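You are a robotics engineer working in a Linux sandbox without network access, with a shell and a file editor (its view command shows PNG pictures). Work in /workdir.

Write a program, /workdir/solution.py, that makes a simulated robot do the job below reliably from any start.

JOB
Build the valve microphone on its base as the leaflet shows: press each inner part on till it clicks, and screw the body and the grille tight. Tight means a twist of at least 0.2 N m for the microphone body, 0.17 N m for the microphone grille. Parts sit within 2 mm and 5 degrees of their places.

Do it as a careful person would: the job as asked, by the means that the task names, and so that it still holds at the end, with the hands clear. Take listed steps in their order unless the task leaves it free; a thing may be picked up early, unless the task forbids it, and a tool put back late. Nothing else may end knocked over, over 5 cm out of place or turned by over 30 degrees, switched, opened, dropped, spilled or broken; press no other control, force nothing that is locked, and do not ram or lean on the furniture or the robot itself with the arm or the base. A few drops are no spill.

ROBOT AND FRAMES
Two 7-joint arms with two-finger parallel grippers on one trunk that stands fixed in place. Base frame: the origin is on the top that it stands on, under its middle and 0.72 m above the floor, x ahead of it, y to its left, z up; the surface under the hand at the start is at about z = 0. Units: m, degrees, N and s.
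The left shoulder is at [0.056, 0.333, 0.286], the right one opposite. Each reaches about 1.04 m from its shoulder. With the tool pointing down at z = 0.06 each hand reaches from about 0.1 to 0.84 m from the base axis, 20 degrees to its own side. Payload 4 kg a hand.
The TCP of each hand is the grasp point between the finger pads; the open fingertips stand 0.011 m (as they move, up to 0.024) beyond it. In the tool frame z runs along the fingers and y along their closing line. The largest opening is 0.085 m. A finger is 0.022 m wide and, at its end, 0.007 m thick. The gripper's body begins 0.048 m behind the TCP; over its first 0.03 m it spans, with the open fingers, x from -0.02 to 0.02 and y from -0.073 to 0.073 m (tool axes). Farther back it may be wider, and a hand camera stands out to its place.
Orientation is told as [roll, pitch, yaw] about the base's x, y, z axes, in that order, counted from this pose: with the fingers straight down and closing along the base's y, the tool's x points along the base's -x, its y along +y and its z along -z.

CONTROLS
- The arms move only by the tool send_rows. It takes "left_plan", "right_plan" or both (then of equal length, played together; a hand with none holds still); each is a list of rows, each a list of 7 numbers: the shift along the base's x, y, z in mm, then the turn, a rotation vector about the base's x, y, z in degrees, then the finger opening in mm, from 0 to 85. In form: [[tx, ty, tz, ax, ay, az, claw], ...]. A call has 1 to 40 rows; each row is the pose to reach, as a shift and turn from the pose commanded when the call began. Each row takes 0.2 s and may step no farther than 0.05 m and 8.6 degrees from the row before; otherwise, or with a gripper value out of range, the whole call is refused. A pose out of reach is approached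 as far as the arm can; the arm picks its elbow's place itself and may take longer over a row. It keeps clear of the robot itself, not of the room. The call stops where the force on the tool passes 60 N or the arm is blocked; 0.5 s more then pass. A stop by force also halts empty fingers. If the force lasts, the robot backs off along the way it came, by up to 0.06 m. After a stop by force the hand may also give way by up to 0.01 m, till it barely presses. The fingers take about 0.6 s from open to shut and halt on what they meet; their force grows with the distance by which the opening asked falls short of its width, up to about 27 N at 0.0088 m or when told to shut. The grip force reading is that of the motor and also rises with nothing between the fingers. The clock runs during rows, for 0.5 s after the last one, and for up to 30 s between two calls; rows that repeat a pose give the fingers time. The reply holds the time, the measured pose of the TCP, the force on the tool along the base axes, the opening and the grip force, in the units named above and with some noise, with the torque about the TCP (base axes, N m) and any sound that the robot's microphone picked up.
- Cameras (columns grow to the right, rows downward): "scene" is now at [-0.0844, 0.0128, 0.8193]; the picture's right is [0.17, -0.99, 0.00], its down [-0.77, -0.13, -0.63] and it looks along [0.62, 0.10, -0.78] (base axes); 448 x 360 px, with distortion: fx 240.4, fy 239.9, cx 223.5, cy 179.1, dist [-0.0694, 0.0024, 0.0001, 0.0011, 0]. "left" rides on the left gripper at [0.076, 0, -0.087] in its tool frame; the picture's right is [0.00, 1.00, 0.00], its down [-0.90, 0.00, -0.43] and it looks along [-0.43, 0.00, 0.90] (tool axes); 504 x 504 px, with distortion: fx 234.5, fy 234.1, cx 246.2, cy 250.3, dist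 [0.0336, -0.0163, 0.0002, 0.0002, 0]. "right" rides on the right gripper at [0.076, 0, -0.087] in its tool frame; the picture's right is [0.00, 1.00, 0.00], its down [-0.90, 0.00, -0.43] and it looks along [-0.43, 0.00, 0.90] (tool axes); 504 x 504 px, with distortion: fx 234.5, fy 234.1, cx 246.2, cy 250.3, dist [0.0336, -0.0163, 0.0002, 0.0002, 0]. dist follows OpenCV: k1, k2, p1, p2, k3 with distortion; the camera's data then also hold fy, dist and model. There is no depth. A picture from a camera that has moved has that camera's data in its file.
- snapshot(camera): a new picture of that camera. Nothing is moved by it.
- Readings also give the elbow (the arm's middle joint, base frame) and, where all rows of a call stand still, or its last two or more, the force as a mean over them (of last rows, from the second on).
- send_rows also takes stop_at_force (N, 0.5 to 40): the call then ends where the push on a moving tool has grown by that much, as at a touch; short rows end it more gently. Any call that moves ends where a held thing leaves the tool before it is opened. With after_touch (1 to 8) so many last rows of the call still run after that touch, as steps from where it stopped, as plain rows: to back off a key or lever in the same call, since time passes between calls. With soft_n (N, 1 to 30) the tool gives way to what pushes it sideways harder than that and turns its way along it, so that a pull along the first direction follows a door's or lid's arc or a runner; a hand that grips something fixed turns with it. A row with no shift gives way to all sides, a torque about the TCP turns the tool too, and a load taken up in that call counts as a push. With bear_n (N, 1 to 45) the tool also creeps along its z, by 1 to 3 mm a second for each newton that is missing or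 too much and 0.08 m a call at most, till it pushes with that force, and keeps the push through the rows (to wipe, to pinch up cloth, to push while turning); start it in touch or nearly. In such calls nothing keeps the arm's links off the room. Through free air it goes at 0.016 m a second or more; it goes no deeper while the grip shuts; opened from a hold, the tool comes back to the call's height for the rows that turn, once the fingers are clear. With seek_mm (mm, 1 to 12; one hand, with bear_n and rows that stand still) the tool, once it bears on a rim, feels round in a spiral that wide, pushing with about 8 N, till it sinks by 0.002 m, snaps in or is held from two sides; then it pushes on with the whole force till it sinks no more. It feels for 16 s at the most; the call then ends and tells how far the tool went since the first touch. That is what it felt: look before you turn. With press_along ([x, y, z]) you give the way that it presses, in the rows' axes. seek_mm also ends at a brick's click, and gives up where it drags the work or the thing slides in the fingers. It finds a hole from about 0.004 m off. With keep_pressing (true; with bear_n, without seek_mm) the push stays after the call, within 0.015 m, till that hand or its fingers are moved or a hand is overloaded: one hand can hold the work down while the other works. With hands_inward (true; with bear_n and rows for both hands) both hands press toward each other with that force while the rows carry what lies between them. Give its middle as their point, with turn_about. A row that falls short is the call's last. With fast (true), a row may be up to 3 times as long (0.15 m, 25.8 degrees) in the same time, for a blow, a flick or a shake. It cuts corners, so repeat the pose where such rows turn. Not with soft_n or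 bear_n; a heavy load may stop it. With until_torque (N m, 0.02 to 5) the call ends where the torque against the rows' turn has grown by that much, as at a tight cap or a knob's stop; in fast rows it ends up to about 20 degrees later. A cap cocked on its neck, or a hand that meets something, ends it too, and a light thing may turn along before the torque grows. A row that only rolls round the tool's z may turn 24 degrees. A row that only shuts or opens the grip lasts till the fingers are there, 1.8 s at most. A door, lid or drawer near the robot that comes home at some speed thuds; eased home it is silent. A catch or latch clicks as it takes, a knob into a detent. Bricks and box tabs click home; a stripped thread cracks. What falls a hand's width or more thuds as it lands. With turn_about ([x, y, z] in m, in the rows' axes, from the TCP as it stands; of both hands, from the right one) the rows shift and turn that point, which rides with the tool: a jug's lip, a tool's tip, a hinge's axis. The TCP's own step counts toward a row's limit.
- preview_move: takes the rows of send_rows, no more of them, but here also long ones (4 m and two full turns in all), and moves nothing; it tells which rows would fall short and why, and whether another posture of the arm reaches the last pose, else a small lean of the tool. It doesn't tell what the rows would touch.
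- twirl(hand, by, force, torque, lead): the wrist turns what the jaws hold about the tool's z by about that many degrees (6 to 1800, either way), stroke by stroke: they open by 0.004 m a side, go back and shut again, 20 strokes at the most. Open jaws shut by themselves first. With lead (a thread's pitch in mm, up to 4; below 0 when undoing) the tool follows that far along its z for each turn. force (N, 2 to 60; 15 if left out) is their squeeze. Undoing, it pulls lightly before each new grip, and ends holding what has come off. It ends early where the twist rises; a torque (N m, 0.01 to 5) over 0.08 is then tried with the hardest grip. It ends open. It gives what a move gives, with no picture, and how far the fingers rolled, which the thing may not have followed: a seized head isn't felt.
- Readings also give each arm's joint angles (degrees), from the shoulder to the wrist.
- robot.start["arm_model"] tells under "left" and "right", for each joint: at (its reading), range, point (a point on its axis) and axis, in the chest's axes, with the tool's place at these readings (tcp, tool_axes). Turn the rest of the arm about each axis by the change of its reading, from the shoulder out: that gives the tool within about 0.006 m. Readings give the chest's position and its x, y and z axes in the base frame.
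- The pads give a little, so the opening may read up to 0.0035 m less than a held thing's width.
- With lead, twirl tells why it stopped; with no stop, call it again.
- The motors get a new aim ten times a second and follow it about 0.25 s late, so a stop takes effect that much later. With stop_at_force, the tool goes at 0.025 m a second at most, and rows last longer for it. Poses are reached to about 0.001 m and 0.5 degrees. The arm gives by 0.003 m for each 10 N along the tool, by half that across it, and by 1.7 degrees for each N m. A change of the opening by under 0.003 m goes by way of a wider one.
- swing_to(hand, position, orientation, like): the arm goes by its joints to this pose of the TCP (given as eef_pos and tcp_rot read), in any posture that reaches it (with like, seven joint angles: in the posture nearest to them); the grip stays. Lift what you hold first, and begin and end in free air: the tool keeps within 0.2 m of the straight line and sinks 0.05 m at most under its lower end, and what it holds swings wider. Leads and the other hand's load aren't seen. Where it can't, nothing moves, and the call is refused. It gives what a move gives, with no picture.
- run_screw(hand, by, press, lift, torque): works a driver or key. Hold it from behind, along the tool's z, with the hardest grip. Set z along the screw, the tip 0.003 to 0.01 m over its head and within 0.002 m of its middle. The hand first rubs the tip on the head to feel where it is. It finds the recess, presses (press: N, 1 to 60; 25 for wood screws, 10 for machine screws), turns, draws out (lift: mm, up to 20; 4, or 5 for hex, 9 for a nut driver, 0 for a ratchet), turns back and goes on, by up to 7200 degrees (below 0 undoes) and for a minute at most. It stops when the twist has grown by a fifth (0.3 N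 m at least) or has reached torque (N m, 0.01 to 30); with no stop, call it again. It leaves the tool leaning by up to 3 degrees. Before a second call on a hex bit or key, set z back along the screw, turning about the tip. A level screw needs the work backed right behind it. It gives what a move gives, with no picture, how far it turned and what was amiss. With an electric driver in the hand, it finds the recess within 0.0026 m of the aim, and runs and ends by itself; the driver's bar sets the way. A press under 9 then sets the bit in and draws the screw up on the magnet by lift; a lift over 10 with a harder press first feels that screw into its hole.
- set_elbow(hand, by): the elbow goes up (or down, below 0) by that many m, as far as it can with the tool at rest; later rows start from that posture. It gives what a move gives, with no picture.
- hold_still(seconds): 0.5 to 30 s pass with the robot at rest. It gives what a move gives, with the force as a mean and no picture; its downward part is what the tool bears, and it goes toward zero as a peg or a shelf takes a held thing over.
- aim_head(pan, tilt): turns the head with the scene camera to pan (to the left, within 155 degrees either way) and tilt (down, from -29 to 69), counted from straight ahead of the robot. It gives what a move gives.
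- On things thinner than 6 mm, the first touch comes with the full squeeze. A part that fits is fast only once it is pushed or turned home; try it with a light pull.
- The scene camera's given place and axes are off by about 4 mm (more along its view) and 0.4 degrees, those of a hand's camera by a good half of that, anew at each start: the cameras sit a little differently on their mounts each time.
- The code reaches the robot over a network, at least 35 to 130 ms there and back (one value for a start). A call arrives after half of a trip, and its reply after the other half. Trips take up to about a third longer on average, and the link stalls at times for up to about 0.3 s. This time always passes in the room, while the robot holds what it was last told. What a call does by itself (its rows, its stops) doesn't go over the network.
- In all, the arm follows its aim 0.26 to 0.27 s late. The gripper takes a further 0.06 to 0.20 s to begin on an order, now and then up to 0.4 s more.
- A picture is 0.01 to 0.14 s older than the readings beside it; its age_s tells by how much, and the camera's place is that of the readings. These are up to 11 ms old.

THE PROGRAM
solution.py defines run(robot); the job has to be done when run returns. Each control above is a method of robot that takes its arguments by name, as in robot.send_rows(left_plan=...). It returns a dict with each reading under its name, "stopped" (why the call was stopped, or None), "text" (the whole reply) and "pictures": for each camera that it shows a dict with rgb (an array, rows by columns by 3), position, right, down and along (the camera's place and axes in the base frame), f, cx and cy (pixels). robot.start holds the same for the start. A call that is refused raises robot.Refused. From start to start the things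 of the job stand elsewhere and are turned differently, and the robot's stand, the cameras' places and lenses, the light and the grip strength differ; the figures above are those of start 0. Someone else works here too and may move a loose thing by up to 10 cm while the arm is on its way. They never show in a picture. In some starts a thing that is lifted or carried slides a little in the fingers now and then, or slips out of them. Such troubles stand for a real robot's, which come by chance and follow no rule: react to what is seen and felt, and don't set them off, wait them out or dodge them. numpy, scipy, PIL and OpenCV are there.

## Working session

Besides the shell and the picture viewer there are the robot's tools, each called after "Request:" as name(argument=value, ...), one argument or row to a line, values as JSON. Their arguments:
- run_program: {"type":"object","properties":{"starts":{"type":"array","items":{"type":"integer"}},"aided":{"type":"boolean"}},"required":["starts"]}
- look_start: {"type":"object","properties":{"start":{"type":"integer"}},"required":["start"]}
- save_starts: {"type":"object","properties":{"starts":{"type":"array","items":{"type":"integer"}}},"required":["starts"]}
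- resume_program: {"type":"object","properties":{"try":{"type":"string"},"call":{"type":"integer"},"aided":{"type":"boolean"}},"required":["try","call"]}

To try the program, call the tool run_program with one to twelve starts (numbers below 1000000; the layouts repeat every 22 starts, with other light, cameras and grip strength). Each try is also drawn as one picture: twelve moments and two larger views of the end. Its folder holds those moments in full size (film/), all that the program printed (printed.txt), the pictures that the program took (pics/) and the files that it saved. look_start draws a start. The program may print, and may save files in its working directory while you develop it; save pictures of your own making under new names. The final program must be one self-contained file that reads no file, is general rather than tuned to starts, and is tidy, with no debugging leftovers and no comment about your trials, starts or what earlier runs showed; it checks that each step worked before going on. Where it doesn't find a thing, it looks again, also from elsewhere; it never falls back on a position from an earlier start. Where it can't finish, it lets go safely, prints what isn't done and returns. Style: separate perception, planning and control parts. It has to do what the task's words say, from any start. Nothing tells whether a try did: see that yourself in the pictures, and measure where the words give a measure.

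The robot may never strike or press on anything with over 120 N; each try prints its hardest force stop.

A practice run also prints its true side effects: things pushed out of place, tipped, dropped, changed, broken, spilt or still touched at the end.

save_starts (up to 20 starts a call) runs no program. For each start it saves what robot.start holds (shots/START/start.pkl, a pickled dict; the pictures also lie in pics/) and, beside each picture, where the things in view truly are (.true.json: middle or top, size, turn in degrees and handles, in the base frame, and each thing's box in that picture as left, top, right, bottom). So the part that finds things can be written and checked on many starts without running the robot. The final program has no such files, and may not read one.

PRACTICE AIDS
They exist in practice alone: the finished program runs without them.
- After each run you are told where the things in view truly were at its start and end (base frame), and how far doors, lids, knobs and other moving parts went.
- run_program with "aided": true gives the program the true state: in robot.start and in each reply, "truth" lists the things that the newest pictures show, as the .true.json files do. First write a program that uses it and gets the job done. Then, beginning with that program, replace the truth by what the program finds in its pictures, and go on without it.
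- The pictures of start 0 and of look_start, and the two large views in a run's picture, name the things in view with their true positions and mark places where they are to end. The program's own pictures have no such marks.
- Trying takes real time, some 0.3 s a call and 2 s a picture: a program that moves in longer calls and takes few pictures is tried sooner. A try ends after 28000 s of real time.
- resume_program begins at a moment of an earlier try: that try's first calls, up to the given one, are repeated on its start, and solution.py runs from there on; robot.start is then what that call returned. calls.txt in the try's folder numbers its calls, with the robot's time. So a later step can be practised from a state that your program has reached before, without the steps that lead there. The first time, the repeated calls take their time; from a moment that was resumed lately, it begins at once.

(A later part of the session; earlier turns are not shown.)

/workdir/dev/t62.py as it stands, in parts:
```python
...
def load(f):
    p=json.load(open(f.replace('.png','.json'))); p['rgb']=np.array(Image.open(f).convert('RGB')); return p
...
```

```bash
cd /workdir && for r in runs/028_*; do echo "$r $(grep '# TOP' $r/log.txt | awk '{printf "%s ",$4}') $(grep '# cpu' $r/log.txt) $(grep -c 'snap' $r/log.txt)"; done; grep -h "twirl" runs/028_start24[0-3]/log.txt | grep -o "\[[^][]*\]*$" | cut -c1-260 | head -20
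```

```text
runs/028_start216 0.2 0.6 -0.2 0.0 0.3 0.2 -0.6 -0.4  # cpu 28.8 77
runs/028_start236 0.1 0.4 -0.3 0.1 0.3 0.4 -0.5 -0.2  # cpu 23.4 76
runs/028_start238 0.0 0.4 -0.4 0.0 0.3 0.1 -0.5 -0.2  # cpu 23.8 79
runs/028_start239 0.2 0.3 -0.4 0.0 0.4 0.2 -0.7 -0.4  # cpu 32.3 94
runs/028_start240 0.1 0.5 -0.1 0.1 0.3 0.2 -0.7 -0.1  # cpu 32.5 89
runs/028_start241 0.1 0.4 -0.4 0.0 0.2 0.3 -0.6 -0.5  # cpu 29.5 74
runs/028_start242 0.0 0.4 -0.2 0.0 0.3 0.3 -0.5 -0.4  # cpu 40.3 78
runs/028_start243 0.1 0.6 -0.3 -0.1 0.3 0.1 -0.7 -0.3  # cpu 25.4 77
runs/028_start244 0.0 0.5 -0.4 -0.1 0.2 0.2 -0.6 -0.4  # cpu 37.8 76
runs/028_start245 0.0 0.4 -0.3 -0.3 0.3 0.3 -0.4 -0.2  # cpu 35.8 88
runs/028_start246 0.0 0.5 -0.4 0.0 0.3 0.2 -0.9 -0.3  # cpu 25.8 76
runs/028_start247 0.0 0.3 -0.3 0.0 0.4 0.2 -0.7 -0.2  # cpu 20.5 74
['fingers rolled: 180.0','strokes: 2']
['fingers rolled: 720.0','strokes: 5']
['fingers rolled: 171.0','strokes: 3','stopped: the twist at the wrist rose to the torque asked for']
['fingers rolled: 180.0','strokes: 2']
['fingers rolled: 720.0','strokes: 5']
['fingers rolled: 171.0','strokes: 3','stopped: the twist at the wrist rose to the torque asked for']
['fingers rolled: 180.0','strokes: 2']
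['fingers rolled: 720.0','strokes: 5']
['fingers rolled: 171.0','strokes: 3','stopped: the twist at the wrist rose to the torque asked for']
['fingers rolled: 180.0','strokes: 2']
['fingers rolled: 720.0','strokes: 5']
['fingers rolled: 143.0','strokes: 3','stopped: the twist at the wrist rose to the torque asked for']
['fingers rolled: 180.0','strokes: 2']
['fingers rolled: 720.0','strokes: 5']
['fingers rolled: 171.0','strokes: 3','stopped: the twist at the wrist rose to the torque asked for']
['fingers rolled: 180.0','strokes: 2']
['fingers rolled: 720.0','strokes: 5']
['fingers rolled: 164.0','strokes: 3','stopped: the twist at the wrist rose to the torque asked for']
['fingers rolled: 180.0','strokes: 2']
['fingers rolled: 720.0','strokes: 5']
```

Request:
run_program(
  starts=[1000,1001,1002,1003,1004,1005,1006,1007,1008,1009,1010],
)

```text
start 1000: the program ran to its end; ended at 970 s after 440 calls; force stops 0; side effects: none; picture: runs/029_start1000/film.png
truly, at the start (base frame, m): microphone base middle [0.598, 0.225, 0.018], turned 173.0 degrees; output transformer middle [0.607, 0.073, 0.017], turned -61.0 degrees; round circuit board middle [0.724, 0.08, 0.01], turned -139.0 degrees; microphone valve middle [0.922, 0.252, 0.027], turned 31.0 degrees; valve damper middle [0.907, 0.068, 0.017], turned -87.0 degrees; microphone body middle [0.135, 0.001, 0.057], turned -25.0 degrees; capsule mount middle [0.363, 0.139, 0.011], turned 164.0 degrees; microphone capsule middle [0.128, 0.177, 0.024], turned -61.0 degrees; microphone grille middle [0.193, 0.132, 0.046], turned -14.0 degrees; microphone leaflet middle [0.586, -0.201, 0.133], turned 178.0 degrees; microphone shell board middle [0.218, 0.143, 0.01], turned 178.0 degrees
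truly, at the end (base frame, m): microphone base middle [0.598, 0.225, 0.018], turned 173.0 degrees; microphone body middle [0.598, 0.225, 0.082], turned -55.0 degrees; microphone grille middle [0.598, 0.225, 0.166], turned 62.0 degrees
Trying again: the microphone capsule did not click.
The microphone is built.

start 1001: the program ran to its end; ended at 681 s after 315 calls; force stops 0; side effects: none; picture: runs/029_start1001/film.png
truly, at the start (base frame, m): microphone base middle [0.43, -0.059, 0.018], turned 87.0 degrees; output transformer middle [0.408, -0.363, 0.026], turned 61.0 degrees; round circuit board middle [0.613, -0.188, 0.01], turned -164.0 degrees; microphone valve middle [0.362, -0.184, 0.027], turned 62.0 degrees; valve damper middle [0.437, -0.232, 0.008], turned 127.0 degrees; microphone body middle [0.645, 0.281, 0.057], turned -126.0 degrees; capsule mount middle [0.389, 0.302, 0.02], turned 59.0 degrees; microphone capsule middle [0.647, 0.106, 0.024], turned -26.0 degrees; microphone grille middle [0.684, 0.001, 0.037], turned 110.0 degrees; microphone shell board middle [0.464, 0.245, 0.01], turned 89.0 degrees; microphone insides board middle [0.481, -0.409, 0.009], turned 92.0 degrees; microphone leaflet middle [0.185, 0.003, 0.133], turned 87.0 degrees
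truly, at the end (base frame, m): microphone base middle [0.43, -0.059, 0.018], turned 87.0 degrees; microphone body middle [0.43, -0.059, 0.082], turned -169.0 degrees; microphone grille middle [0.43, -0.059, 0.166], turned 84.0 degrees
The microphone is built.

start 1002: the program ran to its end; ended at 850 s after 368 calls; force stops 0; side effects: none; picture: runs/029_start1002/film.png
truly, at the start (base frame, m): microphone base middle [0.286, -0.023, 0.018], turned 71.0 degrees; output transformer middle [0.064, 0.213, 0.017], turned 163.0 degrees; round circuit board middle [0.203, 0.389, 0.01], turned 19.0 degrees; microphone valve middle [0.356, 0.218, 0.027], turned -34.0 degrees; valve damper middle [0.089, 0.128, 0.008], turned -169.0 degrees; microphone body middle [0.264, -0.172, 0.057], turned -14.0 degrees; capsule mount middle [0.238, -0.263, 0.02], turned -100.0 degrees; microphone capsule middle [0.062, -0.167, 0.024], turned -27.0 degrees; microphone grille middle [0.371, -0.283, 0.037], turned 31.0 degrees; microphone leaflet middle [0.514, 0.084, 0.133], turned -89.0 degrees; microphone insides board middle [0.227, 0.297, 0.009], turned -87.0 degrees; microphone shell board middle [0.22, -0.33, 0.01], turned -90.0 degrees
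truly, at the end (base frame, m): microphone base middle [0.286, -0.023, 0.018], turned 71.0 degrees; microphone body middle [0.286, -0.023, 0.082], turned -57.0 degrees; microphone grille middle [0.286, -0.023, 0.166], turned 35.0 degrees
The microphone is built.

start 1003: the program ran to its end; ended at 783 s after 346 calls; force stops 0; side effects: none; picture: runs/029_start1003/film.png
truly, at the start (base frame, m): microphone base middle [0.244, 0.001, 0.018], turned -87.0 degrees; output transformer middle [0.217, 0.146, 0.017], turned 173.0 degrees; round circuit board middle [0.085, 0.144, 0.01], turned 141.0 degrees; microphone valve middle [0.113, -0.049, 0.027], turned 94.0 degrees; valve damper middle [0.225, 0.242, 0.017], turned 147.0 degrees; microphone body middle [0.202, -0.149, 0.057], turned 65.0 degrees; capsule mount middle [0.312, -0.28, 0.015], turned 6.0 degrees; microphone capsule middle [0.224, -0.34, 0.033], turned -116.0 degrees; microphone grille middle [0.299, -0.406, 0.046], turned 20.0 degrees; microphone leaflet middle [0.498, 0.061, 0.133], turned -103.0 degrees; microphone shell board middle [0.231, -0.361, 0.01], turned -74.0 degrees
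truly, at the end (base frame, m): microphone base middle [0.244, 0.001, 0.018], turned -87.0 degrees; microphone body middle [0.244, 0.001, 0.082], turned 83.0 degrees; microphone grille middle [0.244, 0.001, 0.166], turned 100.0 degrees
The microphone is built.

start 1004: the program ran to its end; ended at 788 s after 339 calls; force stops 0; side effects: none; picture: runs/029_start1004/film.png
truly, at the start (base frame, m): microphone base middle [0.567, 0.277, 0.018], turned -153.0 degrees; round circuit board middle [0.808, 0.271, 0.01], turned -69.0 degrees; microphone valve middle [0.695, 0.18, 0.027], turned 7.0 degrees; valve damper middle [0.595, 0.142, 0.008], turned 155.0 degrees; microphone body middle [0.426, 0.022, 0.057], turned 25.0 degrees; capsule mount middle [0.293, 0.067, 0.02], turned -133.0 degrees; microphone capsule middle [0.282, 0.002, 0.024], turned -7.0 degrees; microphone grille middle [0.338, 0.26, 0.037], turned 85.0 degrees; microphone leaflet middle [0.571, -0.188, 0.133], turned -164.0 degrees; microphone shell board middle [0.22, 0.13, 0.01], turned 180.0 degrees
truly, at the end (base frame, m): microphone base middle [0.567, 0.277, 0.018], turned -153.0 degrees; microphone body middle [0.567, 0.277, 0.082], turned 42.0 degrees; microphone grille middle [0.567, 0.277, 0.166], turned 134.0 degrees
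The microphone is built.

start 1005: the program ran to its end; ended at 945 s after 384 calls; force stops 0; side effects: none; picture: runs/029_start1005/film.png
truly, at the start (base frame, m): microphone base middle [0.087, -0.186, 0.018], turned 98.0 degrees; output transformer middle [0.224, 0.222, 0.017], turned -21.0 degrees; round circuit board middle [0.211, 0.097, 0.019], turned -91.0 degrees; microphone valve middle [0.149, -0.021, 0.027], turned 80.0 degrees; valve damper middle [0.334, 0.185, 0.008], turned 68.0 degrees; microphone body middle [0.26, -0.417, 0.057], turned 34.0 degrees; microphone capsule middle [0.248, -0.325, 0.024], turned -143.0 degrees; microphone grille middle [0.361, -0.218, 0.037], turned 67.0 degrees; microphone leaflet middle [0.545, -0.222, 0.133], turned -80.0 degrees; microphone insides board middle [0.22, 0.09, 0.009], turned -90.0 degrees; microphone shell board middle [0.157, -0.583, 0.01], turned -82.0 degrees
truly, at the end (base frame, m): microphone base middle [0.088, -0.186, 0.018], turned 98.0 degrees; microphone body middle [0.088, -0.186, 0.082], turned 171.0 degrees; microphone grille middle [0.088, -0.186, 0.166], turned 101.0 degrees; microphone shell board middle [0.157, -0.583, 0.01], turned -82.0 degrees
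The microphone is built.

start 1006: the program ran to its end; ended at 826 s after 364 calls; force stops 0; side effects: none; picture: runs/029_start1006/film.png
truly, at the start (base frame, m): microphone base middle [0.469, 0.028, 0.018], turned 139.0 degrees; output transformer middle [0.157, -0.081, 0.015], turned -140.0 degrees; round circuit board middle [0.297, 0.021, 0.01], turned 11.0 degrees; microphone valve middle [0.355, -0.181, 0.027], turned -73.0 degrees; valve damper middle [0.353, -0.029, 0.008], turned -24.0 degrees; microphone body middle [0.589, 0.102, 0.057], turned -21.0 degrees; capsule mount middle [0.736, 0.119, 0.011], turned -123.0 degrees; microphone capsule middle [0.617, 0.03, 0.024], turned 47.0 degrees; microphone grille middle [0.522, 0.172, 0.037], turned 19.0 degrees; microphone shell board middle [0.643, 0.268, 0.01], turned 53.0 degrees; microphone leaflet middle [0.218, 0.192, 0.133], turned 46.0 degrees; microphone insides board middle [0.202, -0.196, 0.009], turned 42.0 degrees
truly, at the end (base frame, m): microphone base middle [0.47, 0.028, 0.018], turned 139.0 degrees; microphone body middle [0.47, 0.028, 0.082], turned 9.0 degrees; microphone grille middle [0.47, 0.028, 0.166], turned -8.0 degrees
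The microphone is built.

start 1007: the program ran to its end; ended at 945 s after 415 calls; force stops 0; side effects: none; picture: runs/029_start1007/film.png
truly, at the start (base frame, m): microphone base middle [0.589, 0.246, 0.018], turned 10.0 degrees; output transformer middle [0.916, 0.182, 0.026], turned -14.0 degrees; round circuit board middle [0.483, -0.007, 0.01], turned -108.0 degrees; microphone valve middle [0.74, 0.29, 0.027], turned 41.0 degrees; valve damper middle [0.824, 0.257, 0.008], turned 168.0 degrees; microphone body middle [0.218, -0.036, 0.026], turned -175.0 degrees; capsule mount middle [0.145, 0.221, 0.017], turned 128.0 degrees; microphone capsule middle [0.324, 0.052, 0.024], turned -115.0 degrees; microphone grille middle [0.411, 0.092, 0.037], turned -28.0 degrees; microphone leaflet middle [0.508, -0.181, 0.133], turned -170.0 degrees; microphone shell board middle [0.21, 0.129, 0.01], turned -180.0 degrees
truly, at the end (base frame, m): microphone base middle [0.589, 0.246, 0.018], turned 9.0 degrees; microphone body middle [0.589, 0.246, 0.082], turned -51.0 degrees; microphone grille middle [0.589, 0.246, 0.166], turned 6.0 degrees
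The microphone is built.

start 1008: the program ran to its end; ended at 868 s after 382 calls; force stops 0; side effects: none; picture: runs/029_start1008/film.png
truly, at the start (base frame, m): microphone base middle [0.41, 0.228, 0.018], turned -17.0 degrees; output transformer middle [0.727, 0.246, 0.017], turned -4.0 degrees; round circuit board middle [0.88, 0.077, 0.01], turned 171.0 degrees; microphone valve middle [0.51, 0.023, 0.027], turned 92.0 degrees; valve damper middle [0.385, 0.081, 0.008], turned 150.0 degrees; microphone body middle [-0.018, 0.169, 0.057], turned 31.0 degrees; capsule mount middle [0.155, 0.254, 0.015], turned -54.0 degrees; microphone capsule middle [0.371, -0.002, 0.024], turned -151.0 degrees; microphone grille middle [0.295, 0.018, 0.037], turned 83.0 degrees; microphone leaflet middle [0.532, -0.194, 0.133], turned 180.0 degrees; microphone shell board middle [0.128, 0.148, 0.01], turned -173.0 degrees
truly, at the end (base frame, m): microphone base middle [0.41, 0.228, 0.018], turned -17.0 degrees; microphone body middle [0.41, 0.228, 0.082], turned -176.0 degrees; microphone grille middle [0.41, 0.228, 0.166], turned 133.0 degrees
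The microphone is built.

start 1009: the program ran to its end; ended at 874 s after 410 calls; force stops 0; side effects: none; picture: runs/029_start1009/film.png
truly, at the start (base frame, m): microphone base middle [0.523, 0.129, 0.018], turned -178.0 degrees; output transformer middle [0.505, -0.137, 0.017], turned -79.0 degrees; round circuit board middle [0.359, -0.126, 0.019], turned 79.0 degrees; microphone valve middle [0.351, -0.045, 0.027], turned -144.0 degrees; valve damper middle [0.273, -0.228, 0.014], turned 96.0 degrees; microphone body middle [0.887, 0.238, 0.057], turned 81.0 degrees; capsule mount middle [0.734, 0.432, 0.017], turned -4.0 degrees; microphone capsule middle [0.597, 0.396, 0.024], turned -101.0 degrees; microphone grille middle [0.792, 0.098, 0.037], turned -12.0 degrees; microphone insides board middle [0.276, -0.12, 0.009], turned 45.0 degrees; microphone shell board middle [0.712, 0.328, 0.01], turned 49.0 degrees; microphone leaflet middle [0.246, 0.227, 0.133], turned 36.0 degrees
truly, at the end (base frame, m): microphone base middle [0.523, 0.129, 0.018], turned -178.0 degrees; microphone body middle [0.523, 0.129, 0.082], turned 52.0 degrees; microphone grille middle [0.523, 0.129, 0.166], turned -37.0 degrees
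The microphone is built.

start 1010: the program ran to its end; ended at 955 s after 420 calls; force stops 0; side effects: none; picture: runs/029_start1010/film.png
truly, at the start (base frame, m): microphone base middle [0.468, 0.063, 0.018], turned 25.0 degrees; output transformer middle [0.642, 0.124, 0.02], turned -13.0 degrees; round circuit board middle [0.891, 0.027, 0.01], turned 51.0 degrees; microphone valve middle [0.57, 0.257, 0.027], turned 21.0 degrees; valve damper middle [0.731, 0.06, 0.017], turned 146.0 degrees; microphone body middle [0.239, 0.305, 0.026], turned 159.0 degrees; capsule mount middle [0.238, 0.089, 0.011], turned -139.0 degrees; microphone capsule middle [0.312, 0.067, 0.024], turned 20.0 degrees; microphone grille middle [0.172, 0.011, 0.037], turned -72.0 degrees; microphone leaflet middle [0.495, -0.173, 0.133], turned 177.0 degrees; microphone insides board middle [0.74, 0.13, 0.009], turned 180.0 degrees; microphone shell board middle [0.126, 0.138, 0.01], turned -180.0 degrees
truly, at the end (base frame, m): microphone base middle [0.468, 0.063, 0.018], turned 25.0 degrees; microphone body middle [0.468, 0.063, 0.082], turned 144.0 degrees; microphone grille middle [0.468, 0.063, 0.166], turned -37.0 degrees
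The microphone is built.
```

View /workdir/runs/029_start1000/film.png

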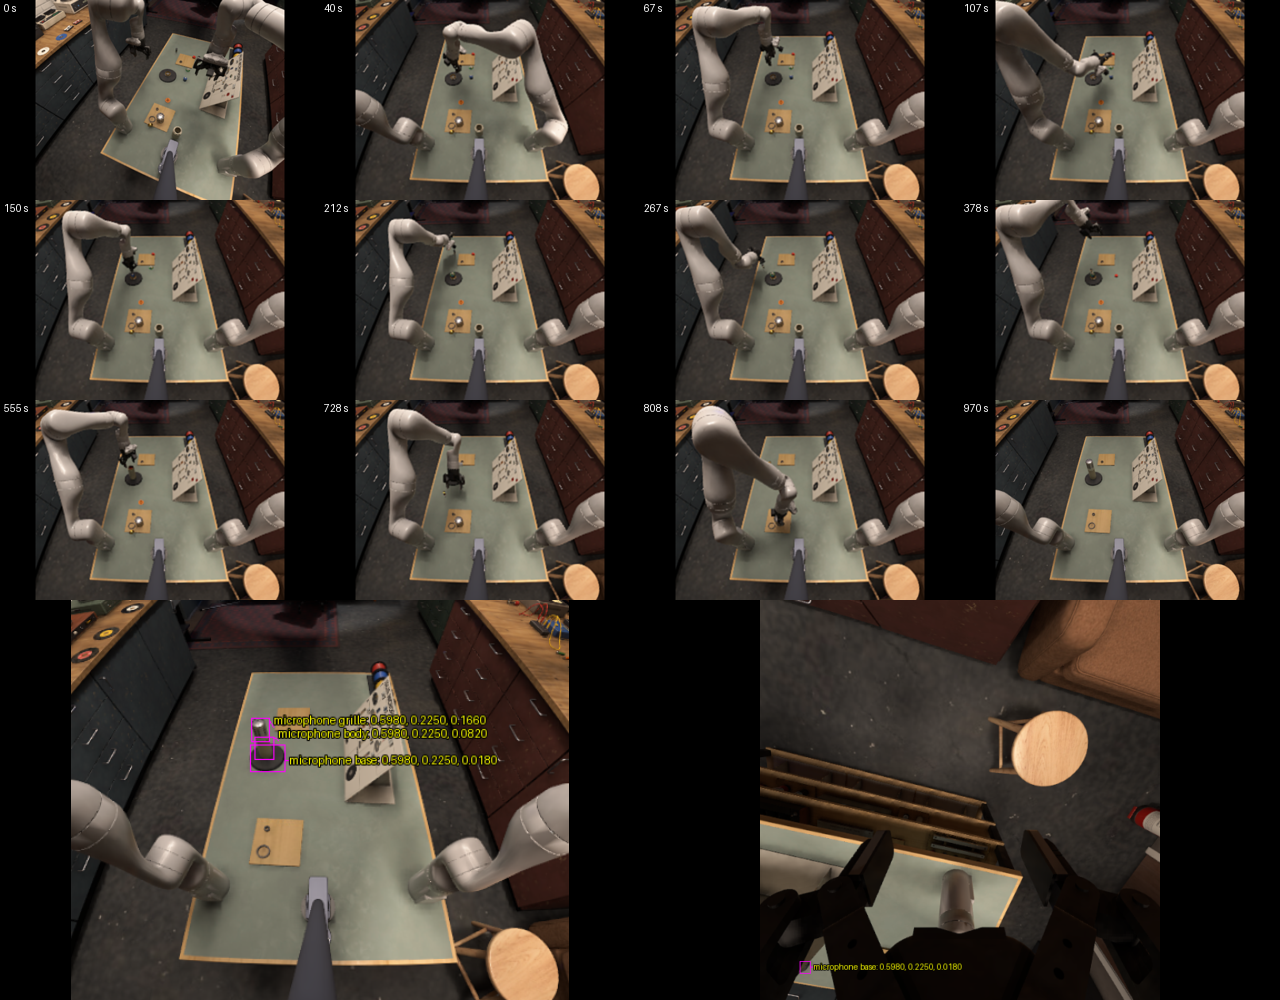

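```bash
cd /workdir && ls runs/029_start1000 && sed -n 325,420p runs/029_start1000/calls.txt | cut -c1-220; ls runs/029_start1000/pics | grep png | tail -32 | tr '\n' ' '
```

```text
calls.txt
film
film.png
pics
printed.txt
solution.py
325 697.4 s swing_to
326 698.9 s swing_to
327 699.0 s snapshot
328 701.7 s swing_to
329 704.4 s swing_to
330 708.3 s swing_to
331 710.5 s swing_to
332 711.5 s send_rows
333 712.9 s send_rows
334 714.0 s send_rows
335 715.5 s send_rows
336 717.3 s send_rows
337 719.5 s swing_to
338 721.3 s send_rows
339 721.3 s snapshot
340 725.3 s swing_to
341 725.4 s snapshot
342 728.5 s swing_to
343 728.5 s snapshot
344 729.7 s swing_to
345 731.6 s swing_to
346 731.6 s snapshot
347 735.5 s swing_to
348 735.6 s snapshot
349 740.9 s swing_to
350 741.9 s swing_to
351 743.5 s send_rows
352 743.6 s snapshot
353 744.9 s send_rows
354 744.9 s snapshot
355 747.2 s send_rows
356 749.0 s send_rows
357 750.6 s send_rows
358 752.0 s send_rows
359 753.9 s swing_to
360 755.4 s swing_to
361 756.5 s swing_to
362 756.6 s snapshot
363 760.1 s swing_to
364 761.6 s send_rows
365 762.8 s send_rows
366 764.2 s send_rows
367 765.7 s send_rows
368 766.8 s send_rows
369 769.7 s send_rows
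370 771.4 s send_rows
371 772.8 s send_rows
372 775.8 s swing_to
373 776.9 s swing_to
374 778.5 s send_rows
375 779.5 s send_rows
376 782.1 s send_rows
377 783.2 s send_rows
378 784.2 s send_rows
379 787.0 s swing_to
380 788.1 s swing_to
381 789.9 s send_rows
382 789.9 s snapshot
383 794.5 s swing_to
384 794.5 s snapshot
385 796.9 s swing_to
386 798.4 s send_rows
387 798.5 s snapshot
388 799.6 s send_rows
389 799.7 s snapshot
390 802.4 s send_rows
391 804.8 s send_rows
392 806.3 s send_rows
393 807.7 s send_rows
394 808.9 s swing_to
395 811.0 s swing_to
396 812.4 s swing_to
397 813.4 s send_rows
398 816.3 s send_rows
399 817.4 s send_rows
400 819.0 s send_rows
401 820.7 s send_rows
402 823.5 s swing_to
403 824.9 s send_rows
404 824.9 s snapshot
405 829.4 s swing_to
406 829.5 s snapshot
407 832.2 s swing_to
408 833.7 s send_rows
409 833.8 s snapshot
410 835.1 s send_rows
411 835.1 s snapshot
412 837.4 s send_rows
413 839.4 s send_rows
414 841.0 s send_rows
415 842.3 s send_rows
416 845.2 s swing_to
417 847.0 s swing_to
418 847.1 s snapshot
419 849.3 s send_rows
420 851.7 s send_rows
301_left.png 309_left.png 324_left.png 328_left.png 331_left.png 333_left.png 335_left.png 337_left.png 340_left.png 342_left.png 351_left.png 363_left.png 374_left.png 386_left.png 388_left.png 391_left.png 394_left.png 396_left.png 400_left.png 402_left.png 410_left.png 431_left.png 433_left.png 436_left.png 438_left.png 454_left.png 456_left.png 459_left.png 461_left.png 468_left.png 478_left.png 482_left.png 
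```

```bash
cd /workdir && sed -n 280,326p runs/029_start1000/calls.txt | tr '\n' ';'; python3 - <<'EOF'
import cv2,numpy as np
names='335 337 340 342 351 363 374 386 394 400 402 410'.split()
ims=[]
for n in names:
    im=cv2.imread(f'/workdir/runs/029_start1000/pics/{n}_left.png')[110:430,90:410]; im=cv2.resize(im,(400,400),interpolation=cv2.INTER_CUBIC); cv2.putText(im,n,(5,20),0,0.7,(0,0,255),2); ims.append(im)
cv2.imwrite('/workdir/dev/cap1000.png',np.vstack([np.hstack(ims[i:i+4]) for i in range(0,12,4)]))
EOF
```

```text
280 614.7 s snapshot;281 621.2 s swing_to;282 622.3 s swing_to;283 622.3 s snapshot;284 624.0 s swing_to;285 625.5 s swing_to;286 625.6 s snapshot;287 626.5 s swing_to;288 626.5 s snapshot;289 630.6 s swing_to;290 630.6 s snapshot;291 635.1 s swing_to;292 635.2 s snapshot;293 638.4 s swing_to;294 640.0 s send_rows;295 640.0 s snapshot;296 641.3 s send_rows;297 641.4 s snapshot;298 643.7 s send_rows;299 645.2 s send_rows;300 646.8 s send_rows;301 648.2 s send_rows;302 649.9 s swing_to;303 653.9 s swing_to;304 655.7 s swing_to;305 655.7 s snapshot;306 659.3 s swing_to;307 662.4 s swing_to;308 664.0 s send_rows;309 665.4 s send_rows;310 666.5 s send_rows;311 667.7 s send_rows;312 668.8 s send_rows;313 677.4 s send_rows;314 678.7 s send_rows;315 680.9 s swing_to;316 682.0 s swing_to;317 682.0 s snapshot;318 683.2 s swing_to;319 685.2 s swing_to;320 686.8 s send_rows;321 687.9 s send_rows;322 689.0 s send_rows;323 692.0 s send_rows;324 693.3 s send_rows;325 697.4 s swing_to;326 698.9 s swing_to;
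```

View /workdir/dev/cap1000.png

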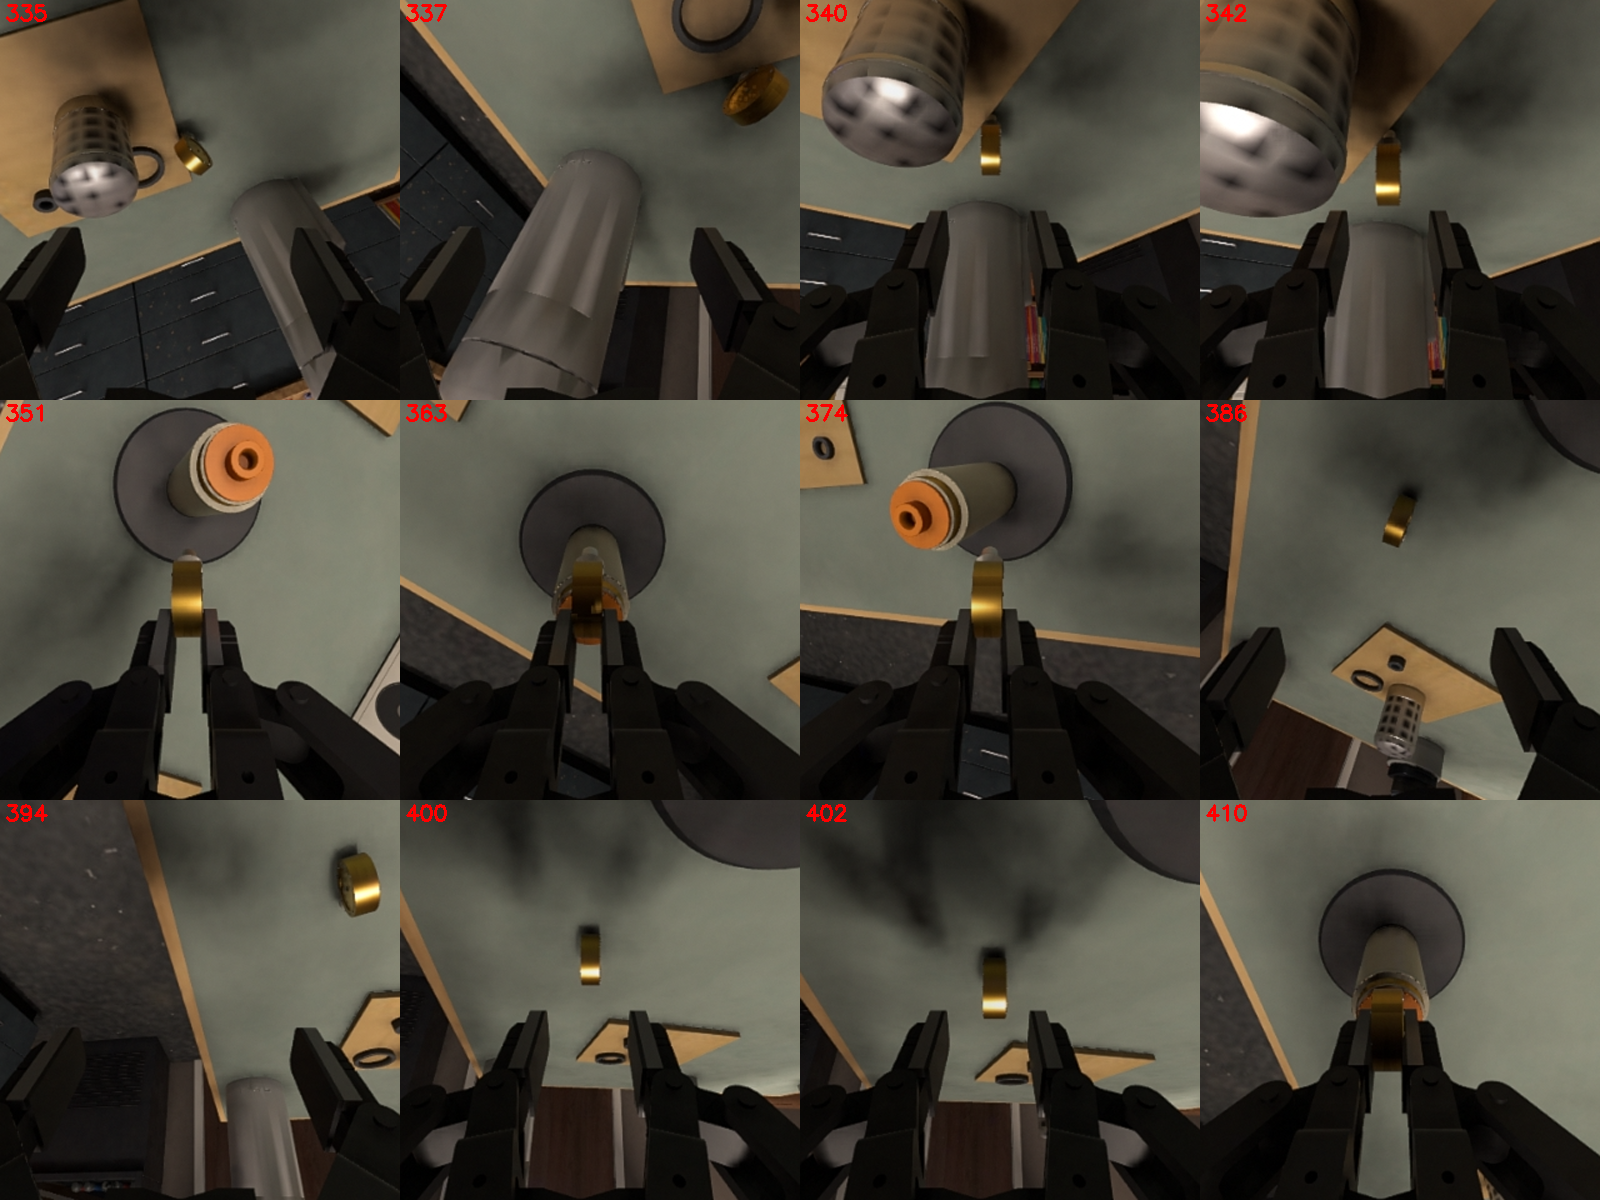

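Request:
run_program(
  starts=[1011,1012,1013,1014,1015,1016,1017,1018,1019,1020,1021],
)

```text
start 1011: the program ran to its end; ended at 777 s after 336 calls; force stops 0; side effects: none; picture: runs/030_start1011/film.png
truly, at the start (base frame, m): microphone base middle [0.491, -0.086, 0.018], turned -93.0 degrees; output transformer middle [0.323, -0.328, 0.017], turned -101.0 degrees; round circuit board middle [0.559, -0.306, 0.01], turned 141.0 degrees; microphone valve middle [0.529, -0.449, 0.027], turned -30.0 degrees; valve damper middle [0.351, -0.234, 0.008], turned 77.0 degrees; microphone body middle [0.402, 0.042, 0.057], turned 168.0 degrees; capsule mount middle [0.496, 0.116, 0.016], turned 60.0 degrees; microphone capsule middle [0.543, 0.051, 0.024], turned -133.0 degrees; microphone grille middle [0.375, 0.266, 0.046], turned 58.0 degrees; microphone shell board middle [0.423, 0.203, 0.01], turned 74.0 degrees; microphone insides board middle [0.432, -0.444, 0.009], turned 91.0 degrees; microphone leaflet middle [0.184, -0.047, 0.133], turned 87.0 degrees
truly, at the end (base frame, m): microphone base middle [0.491, -0.086, 0.018], turned -93.0 degrees; microphone body middle [0.491, -0.086, 0.082], turned 159.0 degrees; microphone grille middle [0.491, -0.086, 0.166], turned 17.0 degrees
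The microphone is built.

start 1012: the program ran to its end; ended at 881 s after 446 calls; force stops 0; side effects: none; picture: runs/030_start1012/film.png
truly, at the start (base frame, m): microphone base middle [0.583, 0.27, 0.018], turned -2.0 degrees; output transformer middle [0.83, 0.319, 0.017], turned -167.0 degrees; round circuit board middle [0.77, 0.173, 0.01], turned 152.0 degrees; microphone valve middle [1.013, 0.03, 0.027], turned -152.0 degrees; valve damper middle [0.595, 0.018, 0.008], turned 131.0 degrees; microphone body middle [0.399, 0.327, 0.057], turned -36.0 degrees; capsule mount middle [0.338, 0.236, 0.011], turned 136.0 degrees; microphone capsule middle [0.341, 0.127, 0.033], turned 45.0 degrees; microphone grille middle [0.367, 0.053, 0.046], turned -142.0 degrees; microphone shell board middle [0.342, 0.122, 0.01], turned -176.0 degrees; microphone leaflet middle [0.751, -0.184, 0.133], turned -159.0 degrees
truly, at the end (base frame, m): microphone base middle [0.583, 0.27, 0.018], turned -2.0 degrees; microphone body middle [0.583, 0.27, 0.082], turned -34.0 degrees; capsule mount middle [0.583, 0.27, 0.143], turned 91.0 degrees; microphone capsule middle [0.33, 0.153, 0.019], turned 6.0 degrees; microphone grille middle [0.367, 0.053, 0.046], turned -142.0 degrees
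Trying again: the output transformer slipped out of the fingers.
Trying again: the microphone capsule slipped out of the fingers.
Trying again: the fingers met something on their way to the microphone capsule.
Trying again: the fingers met something on their way to the microphone capsule.
Trying again: the fingers met something on their way to the microphone capsule.
Trying again: the fingers met something on their way to the microphone capsule.
Trying again: the fingers met something on their way to the microphone capsule.
Giving up: the microphone capsule could not be mounted.
Not mounted: microphone capsule, microphone grille.

start 1013: the program ran to its end; ended at 885 s after 378 calls; force stops 0; side effects: none; picture: runs/030_start1013/film.png
truly, at the start (base frame, m): microphone base middle [0.489, 0.2, 0.018], turned 112.0 degrees; output transformer middle [0.667, 0.132, 0.017], turned -173.0 degrees; round circuit board middle [0.748, 0.176, 0.019], turned -156.0 degrees; microphone valve middle [0.799, 0.278, 0.027], turned 128.0 degrees; valve damper middle [0.944, 0.135, 0.008], turned -37.0 degrees; microphone body middle [0.394, 0.049, 0.057], turned -35.0 degrees; capsule mount middle [0.264, 0.019, 0.011], turned -77.0 degrees; microphone capsule middle [0.31, 0.19, 0.024], turned -113.0 degrees; microphone grille middle [0.201, 0.281, 0.037], turned 111.0 degrees; microphone leaflet middle [0.609, -0.194, 0.133], turned 179.0 degrees; microphone shell board middle [0.219, 0.126, 0.01], turned 180.0 degrees
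truly, at the end (base frame, m): microphone base middle [0.489, 0.2, 0.018], turned 112.0 degrees; microphone body middle [0.489, 0.2, 0.082], turned -3.0 degrees; microphone grille middle [0.489, 0.2, 0.166], turned 86.0 degrees
The microphone is built.

start 1014: the program ran to its end; ended at 776 s after 345 calls; force stops 0; side effects: none; picture: runs/030_start1014/film.png
truly, at the start (base frame, m): microphone base middle [0.575, -0.097, 0.018], turned -174.0 degrees; output transformer middle [0.457, -0.514, 0.017], turned 119.0 degrees; round circuit board middle [0.453, -0.415, 0.019], turned -72.0 degrees; microphone valve middle [0.456, -0.25, 0.027], turned -173.0 degrees; valve damper middle [0.386, -0.416, 0.012], turned -110.0 degrees; microphone body middle [0.349, 0.029, 0.057], turned 134.0 degrees; capsule mount middle [0.46, 0.152, 0.02], turned -11.0 degrees; microphone capsule middle [0.341, 0.255, 0.024], turned 56.0 degrees; microphone grille middle [0.595, 0.158, 0.037], turned -87.0 degrees; microphone insides board middle [0.48, -0.39, 0.009], turned 90.0 degrees; microphone shell board middle [0.48, 0.23, 0.01], turned 90.0 degrees; microphone leaflet middle [0.178, -0.045, 0.133], turned 86.0 degrees
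truly, at the end (base frame, m): microphone base middle [0.575, -0.097, 0.018], turned -174.0 degrees; microphone valve middle [0.575, -0.097, 0.091], turned -128.0 degrees; microphone body middle [0.575, -0.097, 0.082], turned 121.0 degrees; capsule mount middle [0.575, -0.097, 0.143], turned -28.0 degrees; microphone capsule middle [0.575, -0.097, 0.169], turned 4.0 degrees; microphone grille middle [0.575, -0.097, 0.166], turned -110.0 degrees
The microphone is built.

start 1015: the program ran to its end; ended at 1127 s after 480 calls; force stops 0; side effects: none; picture: runs/030_start1015/film.png
truly, at the start (base frame, m): microphone base middle [0.189, 0.127, 0.018], turned 25.0 degrees; output transformer middle [0.184, 0.501, 0.015], turned -5.0 degrees; round circuit board middle [0.311, 0.526, 0.01], turned 38.0 degrees; microphone valve middle [0.177, 0.315, 0.036], turned -105.0 degrees; valve damper middle [0.13, 0.272, 0.008], turned 161.0 degrees; microphone body middle [0.297, -0.253, 0.066], turned 39.0 degrees; capsule mount middle [0.076, -0.237, 0.011], turned 46.0 degrees; microphone capsule middle [0.143, -0.347, 0.024], turned 100.0 degrees; microphone grille middle [0.224, -0.037, 0.037], turned 171.0 degrees; microphone leaflet middle [0.547, 0.13, 0.133], turned -95.0 degrees; microphone insides board middle [0.22, 0.39, 0.009], turned -90.0 degrees; microphone shell board middle [0.213, -0.226, 0.01], turned -89.0 degrees
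truly, at the end (base frame, m): microphone base middle [0.189, 0.128, 0.018], turned 24.0 degrees; microphone body middle [0.189, 0.128, 0.082], turned 113.0 degrees; microphone grille middle [0.189, 0.128, 0.166], turned 175.0 degrees
Trying again: the capsule mount slipped out of the fingers.
The microphone is built.

start 1016: the program ran to its end; ended at 792 s after 360 calls; force stops 0; side effects: none; picture: runs/030_start1016/film.png
truly, at the start (base frame, m): microphone base middle [0.509, -0.021, 0.018], turned 67.0 degrees; output transformer middle [0.276, -0.249, 0.02], turned -29.0 degrees; round circuit board middle [0.12, -0.141, 0.014], turned 47.0 degrees; microphone valve middle [0.331, -0.225, 0.027], turned -24.0 degrees; valve damper middle [0.402, 0.086, 0.008], turned -63.0 degrees; microphone body middle [0.684, 0.264, 0.066], turned -41.0 degrees; capsule mount middle [0.699, 0.182, 0.02], turned -58.0 degrees; microphone capsule middle [0.461, 0.201, 0.024], turned -28.0 degrees; microphone grille middle [0.538, 0.165, 0.037], turned 148.0 degrees; microphone insides board middle [0.239, -0.15, 0.009], turned 44.0 degrees; microphone leaflet middle [0.224, 0.207, 0.133], turned 44.0 degrees; microphone shell board middle [0.692, 0.263, 0.01], turned 27.0 degrees
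truly, at the end (base frame, m): microphone base middle [0.509, -0.022, 0.018], turned 67.0 degrees; microphone body middle [0.509, -0.022, 0.082], turned -84.0 degrees; microphone grille middle [0.509, -0.022, 0.166], turned 122.0 degrees
The microphone is built.

start 1017: the program ran to its end; ended at 859 s after 365 calls; force stops 0; side effects: none; picture: runs/030_start1017/film.png
truly, at the start (base frame, m): microphone base middle [0.473, 0.116, 0.018], turned 177.0 degrees; output transformer middle [0.272, -0.142, 0.026], turned -62.0 degrees; round circuit board middle [0.371, 0.005, 0.01], turned 123.0 degrees; microphone valve middle [0.298, 0.079, 0.027], turned -143.0 degrees; valve damper middle [0.482, -0.206, 0.008], turned 127.0 degrees; microphone body middle [0.8, 0.233, 0.057], turned -20.0 degrees; capsule mount middle [0.794, 0.377, 0.015], turned 31.0 degrees; microphone capsule middle [0.675, 0.129, 0.024], turned 92.0 degrees; microphone grille middle [0.627, 0.204, 0.037], turned 66.0 degrees; microphone insides board middle [0.246, -0.147, 0.009], turned 37.0 degrees; microphone leaflet middle [0.279, 0.283, 0.133], turned 51.0 degrees; microphone shell board middle [0.703, 0.324, 0.01], turned 47.0 degrees
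truly, at the end (base frame, m): microphone base middle [0.473, 0.116, 0.018], turned 177.0 degrees; microphone body middle [0.473, 0.116, 0.082], turned -50.0 degrees; microphone grille middle [0.473, 0.116, 0.166], turned 40.0 degrees
The microphone is built.

start 1018: the program ran to its end; ended at 739 s after 306 calls; force stops 0; side effects: none; picture: runs/030_start1018/film.png
truly, at the start (base frame, m): microphone base middle [0.596, 0.131, 0.018], turned 4.0 degrees; output transformer middle [0.67, -0.002, 0.017], turned -41.0 degrees; round circuit board middle [0.765, 0.288, 0.01], turned 116.0 degrees; microphone valve middle [0.578, 0.019, 0.027], turned -60.0 degrees; valve damper middle [0.734, 0.132, 0.008], turned -110.0 degrees; microphone body middle [0.351, 0.258, 0.057], turned 176.0 degrees; capsule mount middle [0.173, -0.01, 0.011], turned 133.0 degrees; microphone capsule middle [0.1, 0.155, 0.024], turned -162.0 degrees; microphone grille middle [0.498, 0.299, 0.037], turned 60.0 degrees; microphone leaflet middle [0.541, -0.181, 0.133], turned -167.0 degrees; microphone shell board middle [0.22, 0.13, 0.01], turned 180.0 degrees
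truly, at the end (base frame, m): microphone base middle [0.596, 0.131, 0.018], turned 4.0 degrees; microphone body middle [0.596, 0.131, 0.082], turned 160.0 degrees; microphone grille middle [0.596, 0.131, 0.166], turned 34.0 degrees
The microphone is built.

start 1019: the program ran to its end; ended at 1003 s after 448 calls; force stops 0; side effects: none; picture: runs/030_start1019/film.png
truly, at the start (base frame, m): microphone base middle [0.164, -0.138, 0.018], turned -88.0 degrees; output transformer middle [0.189, 0.021, 0.017], turned 146.0 degrees; round circuit board middle [0.329, 0.265, 0.01], turned 169.0 degrees; microphone valve middle [0.166, 0.283, 0.027], turned -19.0 degrees; valve damper middle [0.115, 0.059, 0.008], turned 46.0 degrees; microphone body middle [0.384, -0.434, 0.026], turned 90.0 degrees; capsule mount middle [0.291, -0.315, 0.011], turned 54.0 degrees; microphone capsule middle [0.192, -0.322, 0.024], turned 148.0 degrees; microphone grille middle [0.305, -0.062, 0.037], turned 143.0 degrees; microphone leaflet middle [0.504, -0.035, 0.133], turned -103.0 degrees; microphone shell board middle [0.22, -0.43, 0.01], turned -90.0 degrees; microphone insides board middle [0.22, 0.19, 0.009], turned -90.0 degrees
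truly, at the end (base frame, m): microphone base middle [0.164, -0.138, 0.018], turned -88.0 degrees; microphone body middle [0.164, -0.138, 0.082], turned 69.0 degrees; microphone grille middle [0.164, -0.138, 0.166], turned 117.0 degrees
The microphone is built.

start 1020: the program ran to its end; ended at 862 s after 377 calls; force stops 0; side effects: none; picture: runs/030_start1020/film.png
truly, at the start (base frame, m): microphone base middle [0.425, 0.048, 0.018], turned -16.0 degrees; output transformer middle [0.801, 0.119, 0.026], turned 58.0 degrees; round circuit board middle [0.708, 0.023, 0.01], turned 61.0 degrees; microphone valve middle [0.513, 0.243, 0.027], turned 14.0 degrees; valve damper middle [0.864, 0.141, 0.017], turned -33.0 degrees; microphone body middle [0.476, 0.314, 0.057], turned 148.0 degrees; capsule mount middle [0.24, 0.28, 0.011], turned 102.0 degrees; microphone capsule middle [0.268, -0.002, 0.024], turned -139.0 degrees; microphone grille middle [0.431, 0.216, 0.037], turned -33.0 degrees; microphone leaflet middle [0.603, -0.197, 0.133], turned 178.0 degrees; microphone shell board middle [0.201, 0.124, 0.01], turned 175.0 degrees
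truly, at the end (base frame, m): microphone base middle [0.425, 0.048, 0.018], turned -16.0 degrees; microphone body middle [0.425, 0.048, 0.082], turned 151.0 degrees; capsule mount middle [0.425, 0.048, 0.143], turned 117.0 degrees; microphone grille middle [0.425, 0.048, 0.166], turned -45.0 degrees
The microphone is built.

start 1021: the program ran to its end; ended at 998 s after 472 calls; force stops 0; side effects: none; picture: runs/030_start1021/film.png
truly, at the start (base frame, m): microphone base middle [0.605, 0.202, 0.018], turned -176.0 degrees; output transformer middle [0.657, 0.06, 0.017], turned -62.0 degrees; round circuit board middle [0.728, 0.342, 0.01], turned -112.0 degrees; microphone valve middle [0.724, 0.089, 0.01], turned -92.0 degrees; valve damper middle [0.825, 0.275, 0.008], turned 179.0 degrees; microphone body middle [0.438, 0.114, 0.057], turned -156.0 degrees; capsule mount middle [0.365, 0.034, 0.011], turned -77.0 degrees; microphone capsule middle [0.525, 0.094, 0.024], turned -149.0 degrees; microphone grille middle [0.482, 0.012, 0.037], turned -66.0 degrees; microphone leaflet middle [0.564, -0.17, 0.133], turned -172.0 degrees; microphone shell board middle [0.254, 0.208, 0.01], turned 167.0 degrees
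truly, at the end (base frame, m): microphone base middle [0.605, 0.202, 0.018], turned -176.0 degrees; microphone body middle [0.605, 0.202, 0.082], turned -142.0 degrees; microphone grille middle [0.605, 0.202, 0.166], turned -66.0 degrees
Trying again: the output transformer slipped out of the fingers.
Trying again: the microphone grille slipped out of the fingers.
The microphone is built.
```

```bash
cd /workdir; ls runs/030_start1012/pics | grep png | tail -34 | tr '\n' ' '; python3 - <<'EOF'
import cv2,numpy as np,json,glob
fs=sorted(f for f in glob.glob('/workdir/runs/030_start1012/pics/*.png') if 'scene' not in f)[-24:]
ims=[]; c=np.array([0.33,0.153,0.019])
for f in fs:
    j=json.load(open(f.replace('.png','.json'))); R=np.array([j['right'],j['down'],j['along']]); l=R@(c-j['position']); u=l[:2]/l[2]*j['f']+[j['cx'],j['cy']]
    r=0.06/l[2]*j['f']; k=130/r
    im=cv2.warpAffine(cv2.imread(f),np.array([[k,0,130-u[0]*k],[0,k,130-u[1]*k]]),(260,260),flags=cv2.INTER_CUBIC); cv2.putText(im,f.split('/')[-1][:5],(5,20),0,0.6,(0,0,255),2); ims.append(im)
cv2.imwrite('/workdir/dev/cap1012.png',np.vstack([np.hstack(ims[i:i+6]) for i in range(0,24,6)]))
EOF
```

```text
379_left.png 381_left.png 384_left.png 387_left.png 389_left.png 392_left.png 394_left.png 402_left.png 405_left.png 407_left.png 409_left.png 411_left.png 415_left.png 417_left.png 425_left.png 427_left.png 429_left.png 433_left.png 435_left.png 443_left.png 445_left.png 448_left.png 451_left.png 453_left.png 461_left.png 463_left.png 465_left.png 469_left.png 471_left.png 480_left.png 482_left.png 484_left.png 487_left.png 489_left.png 
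```

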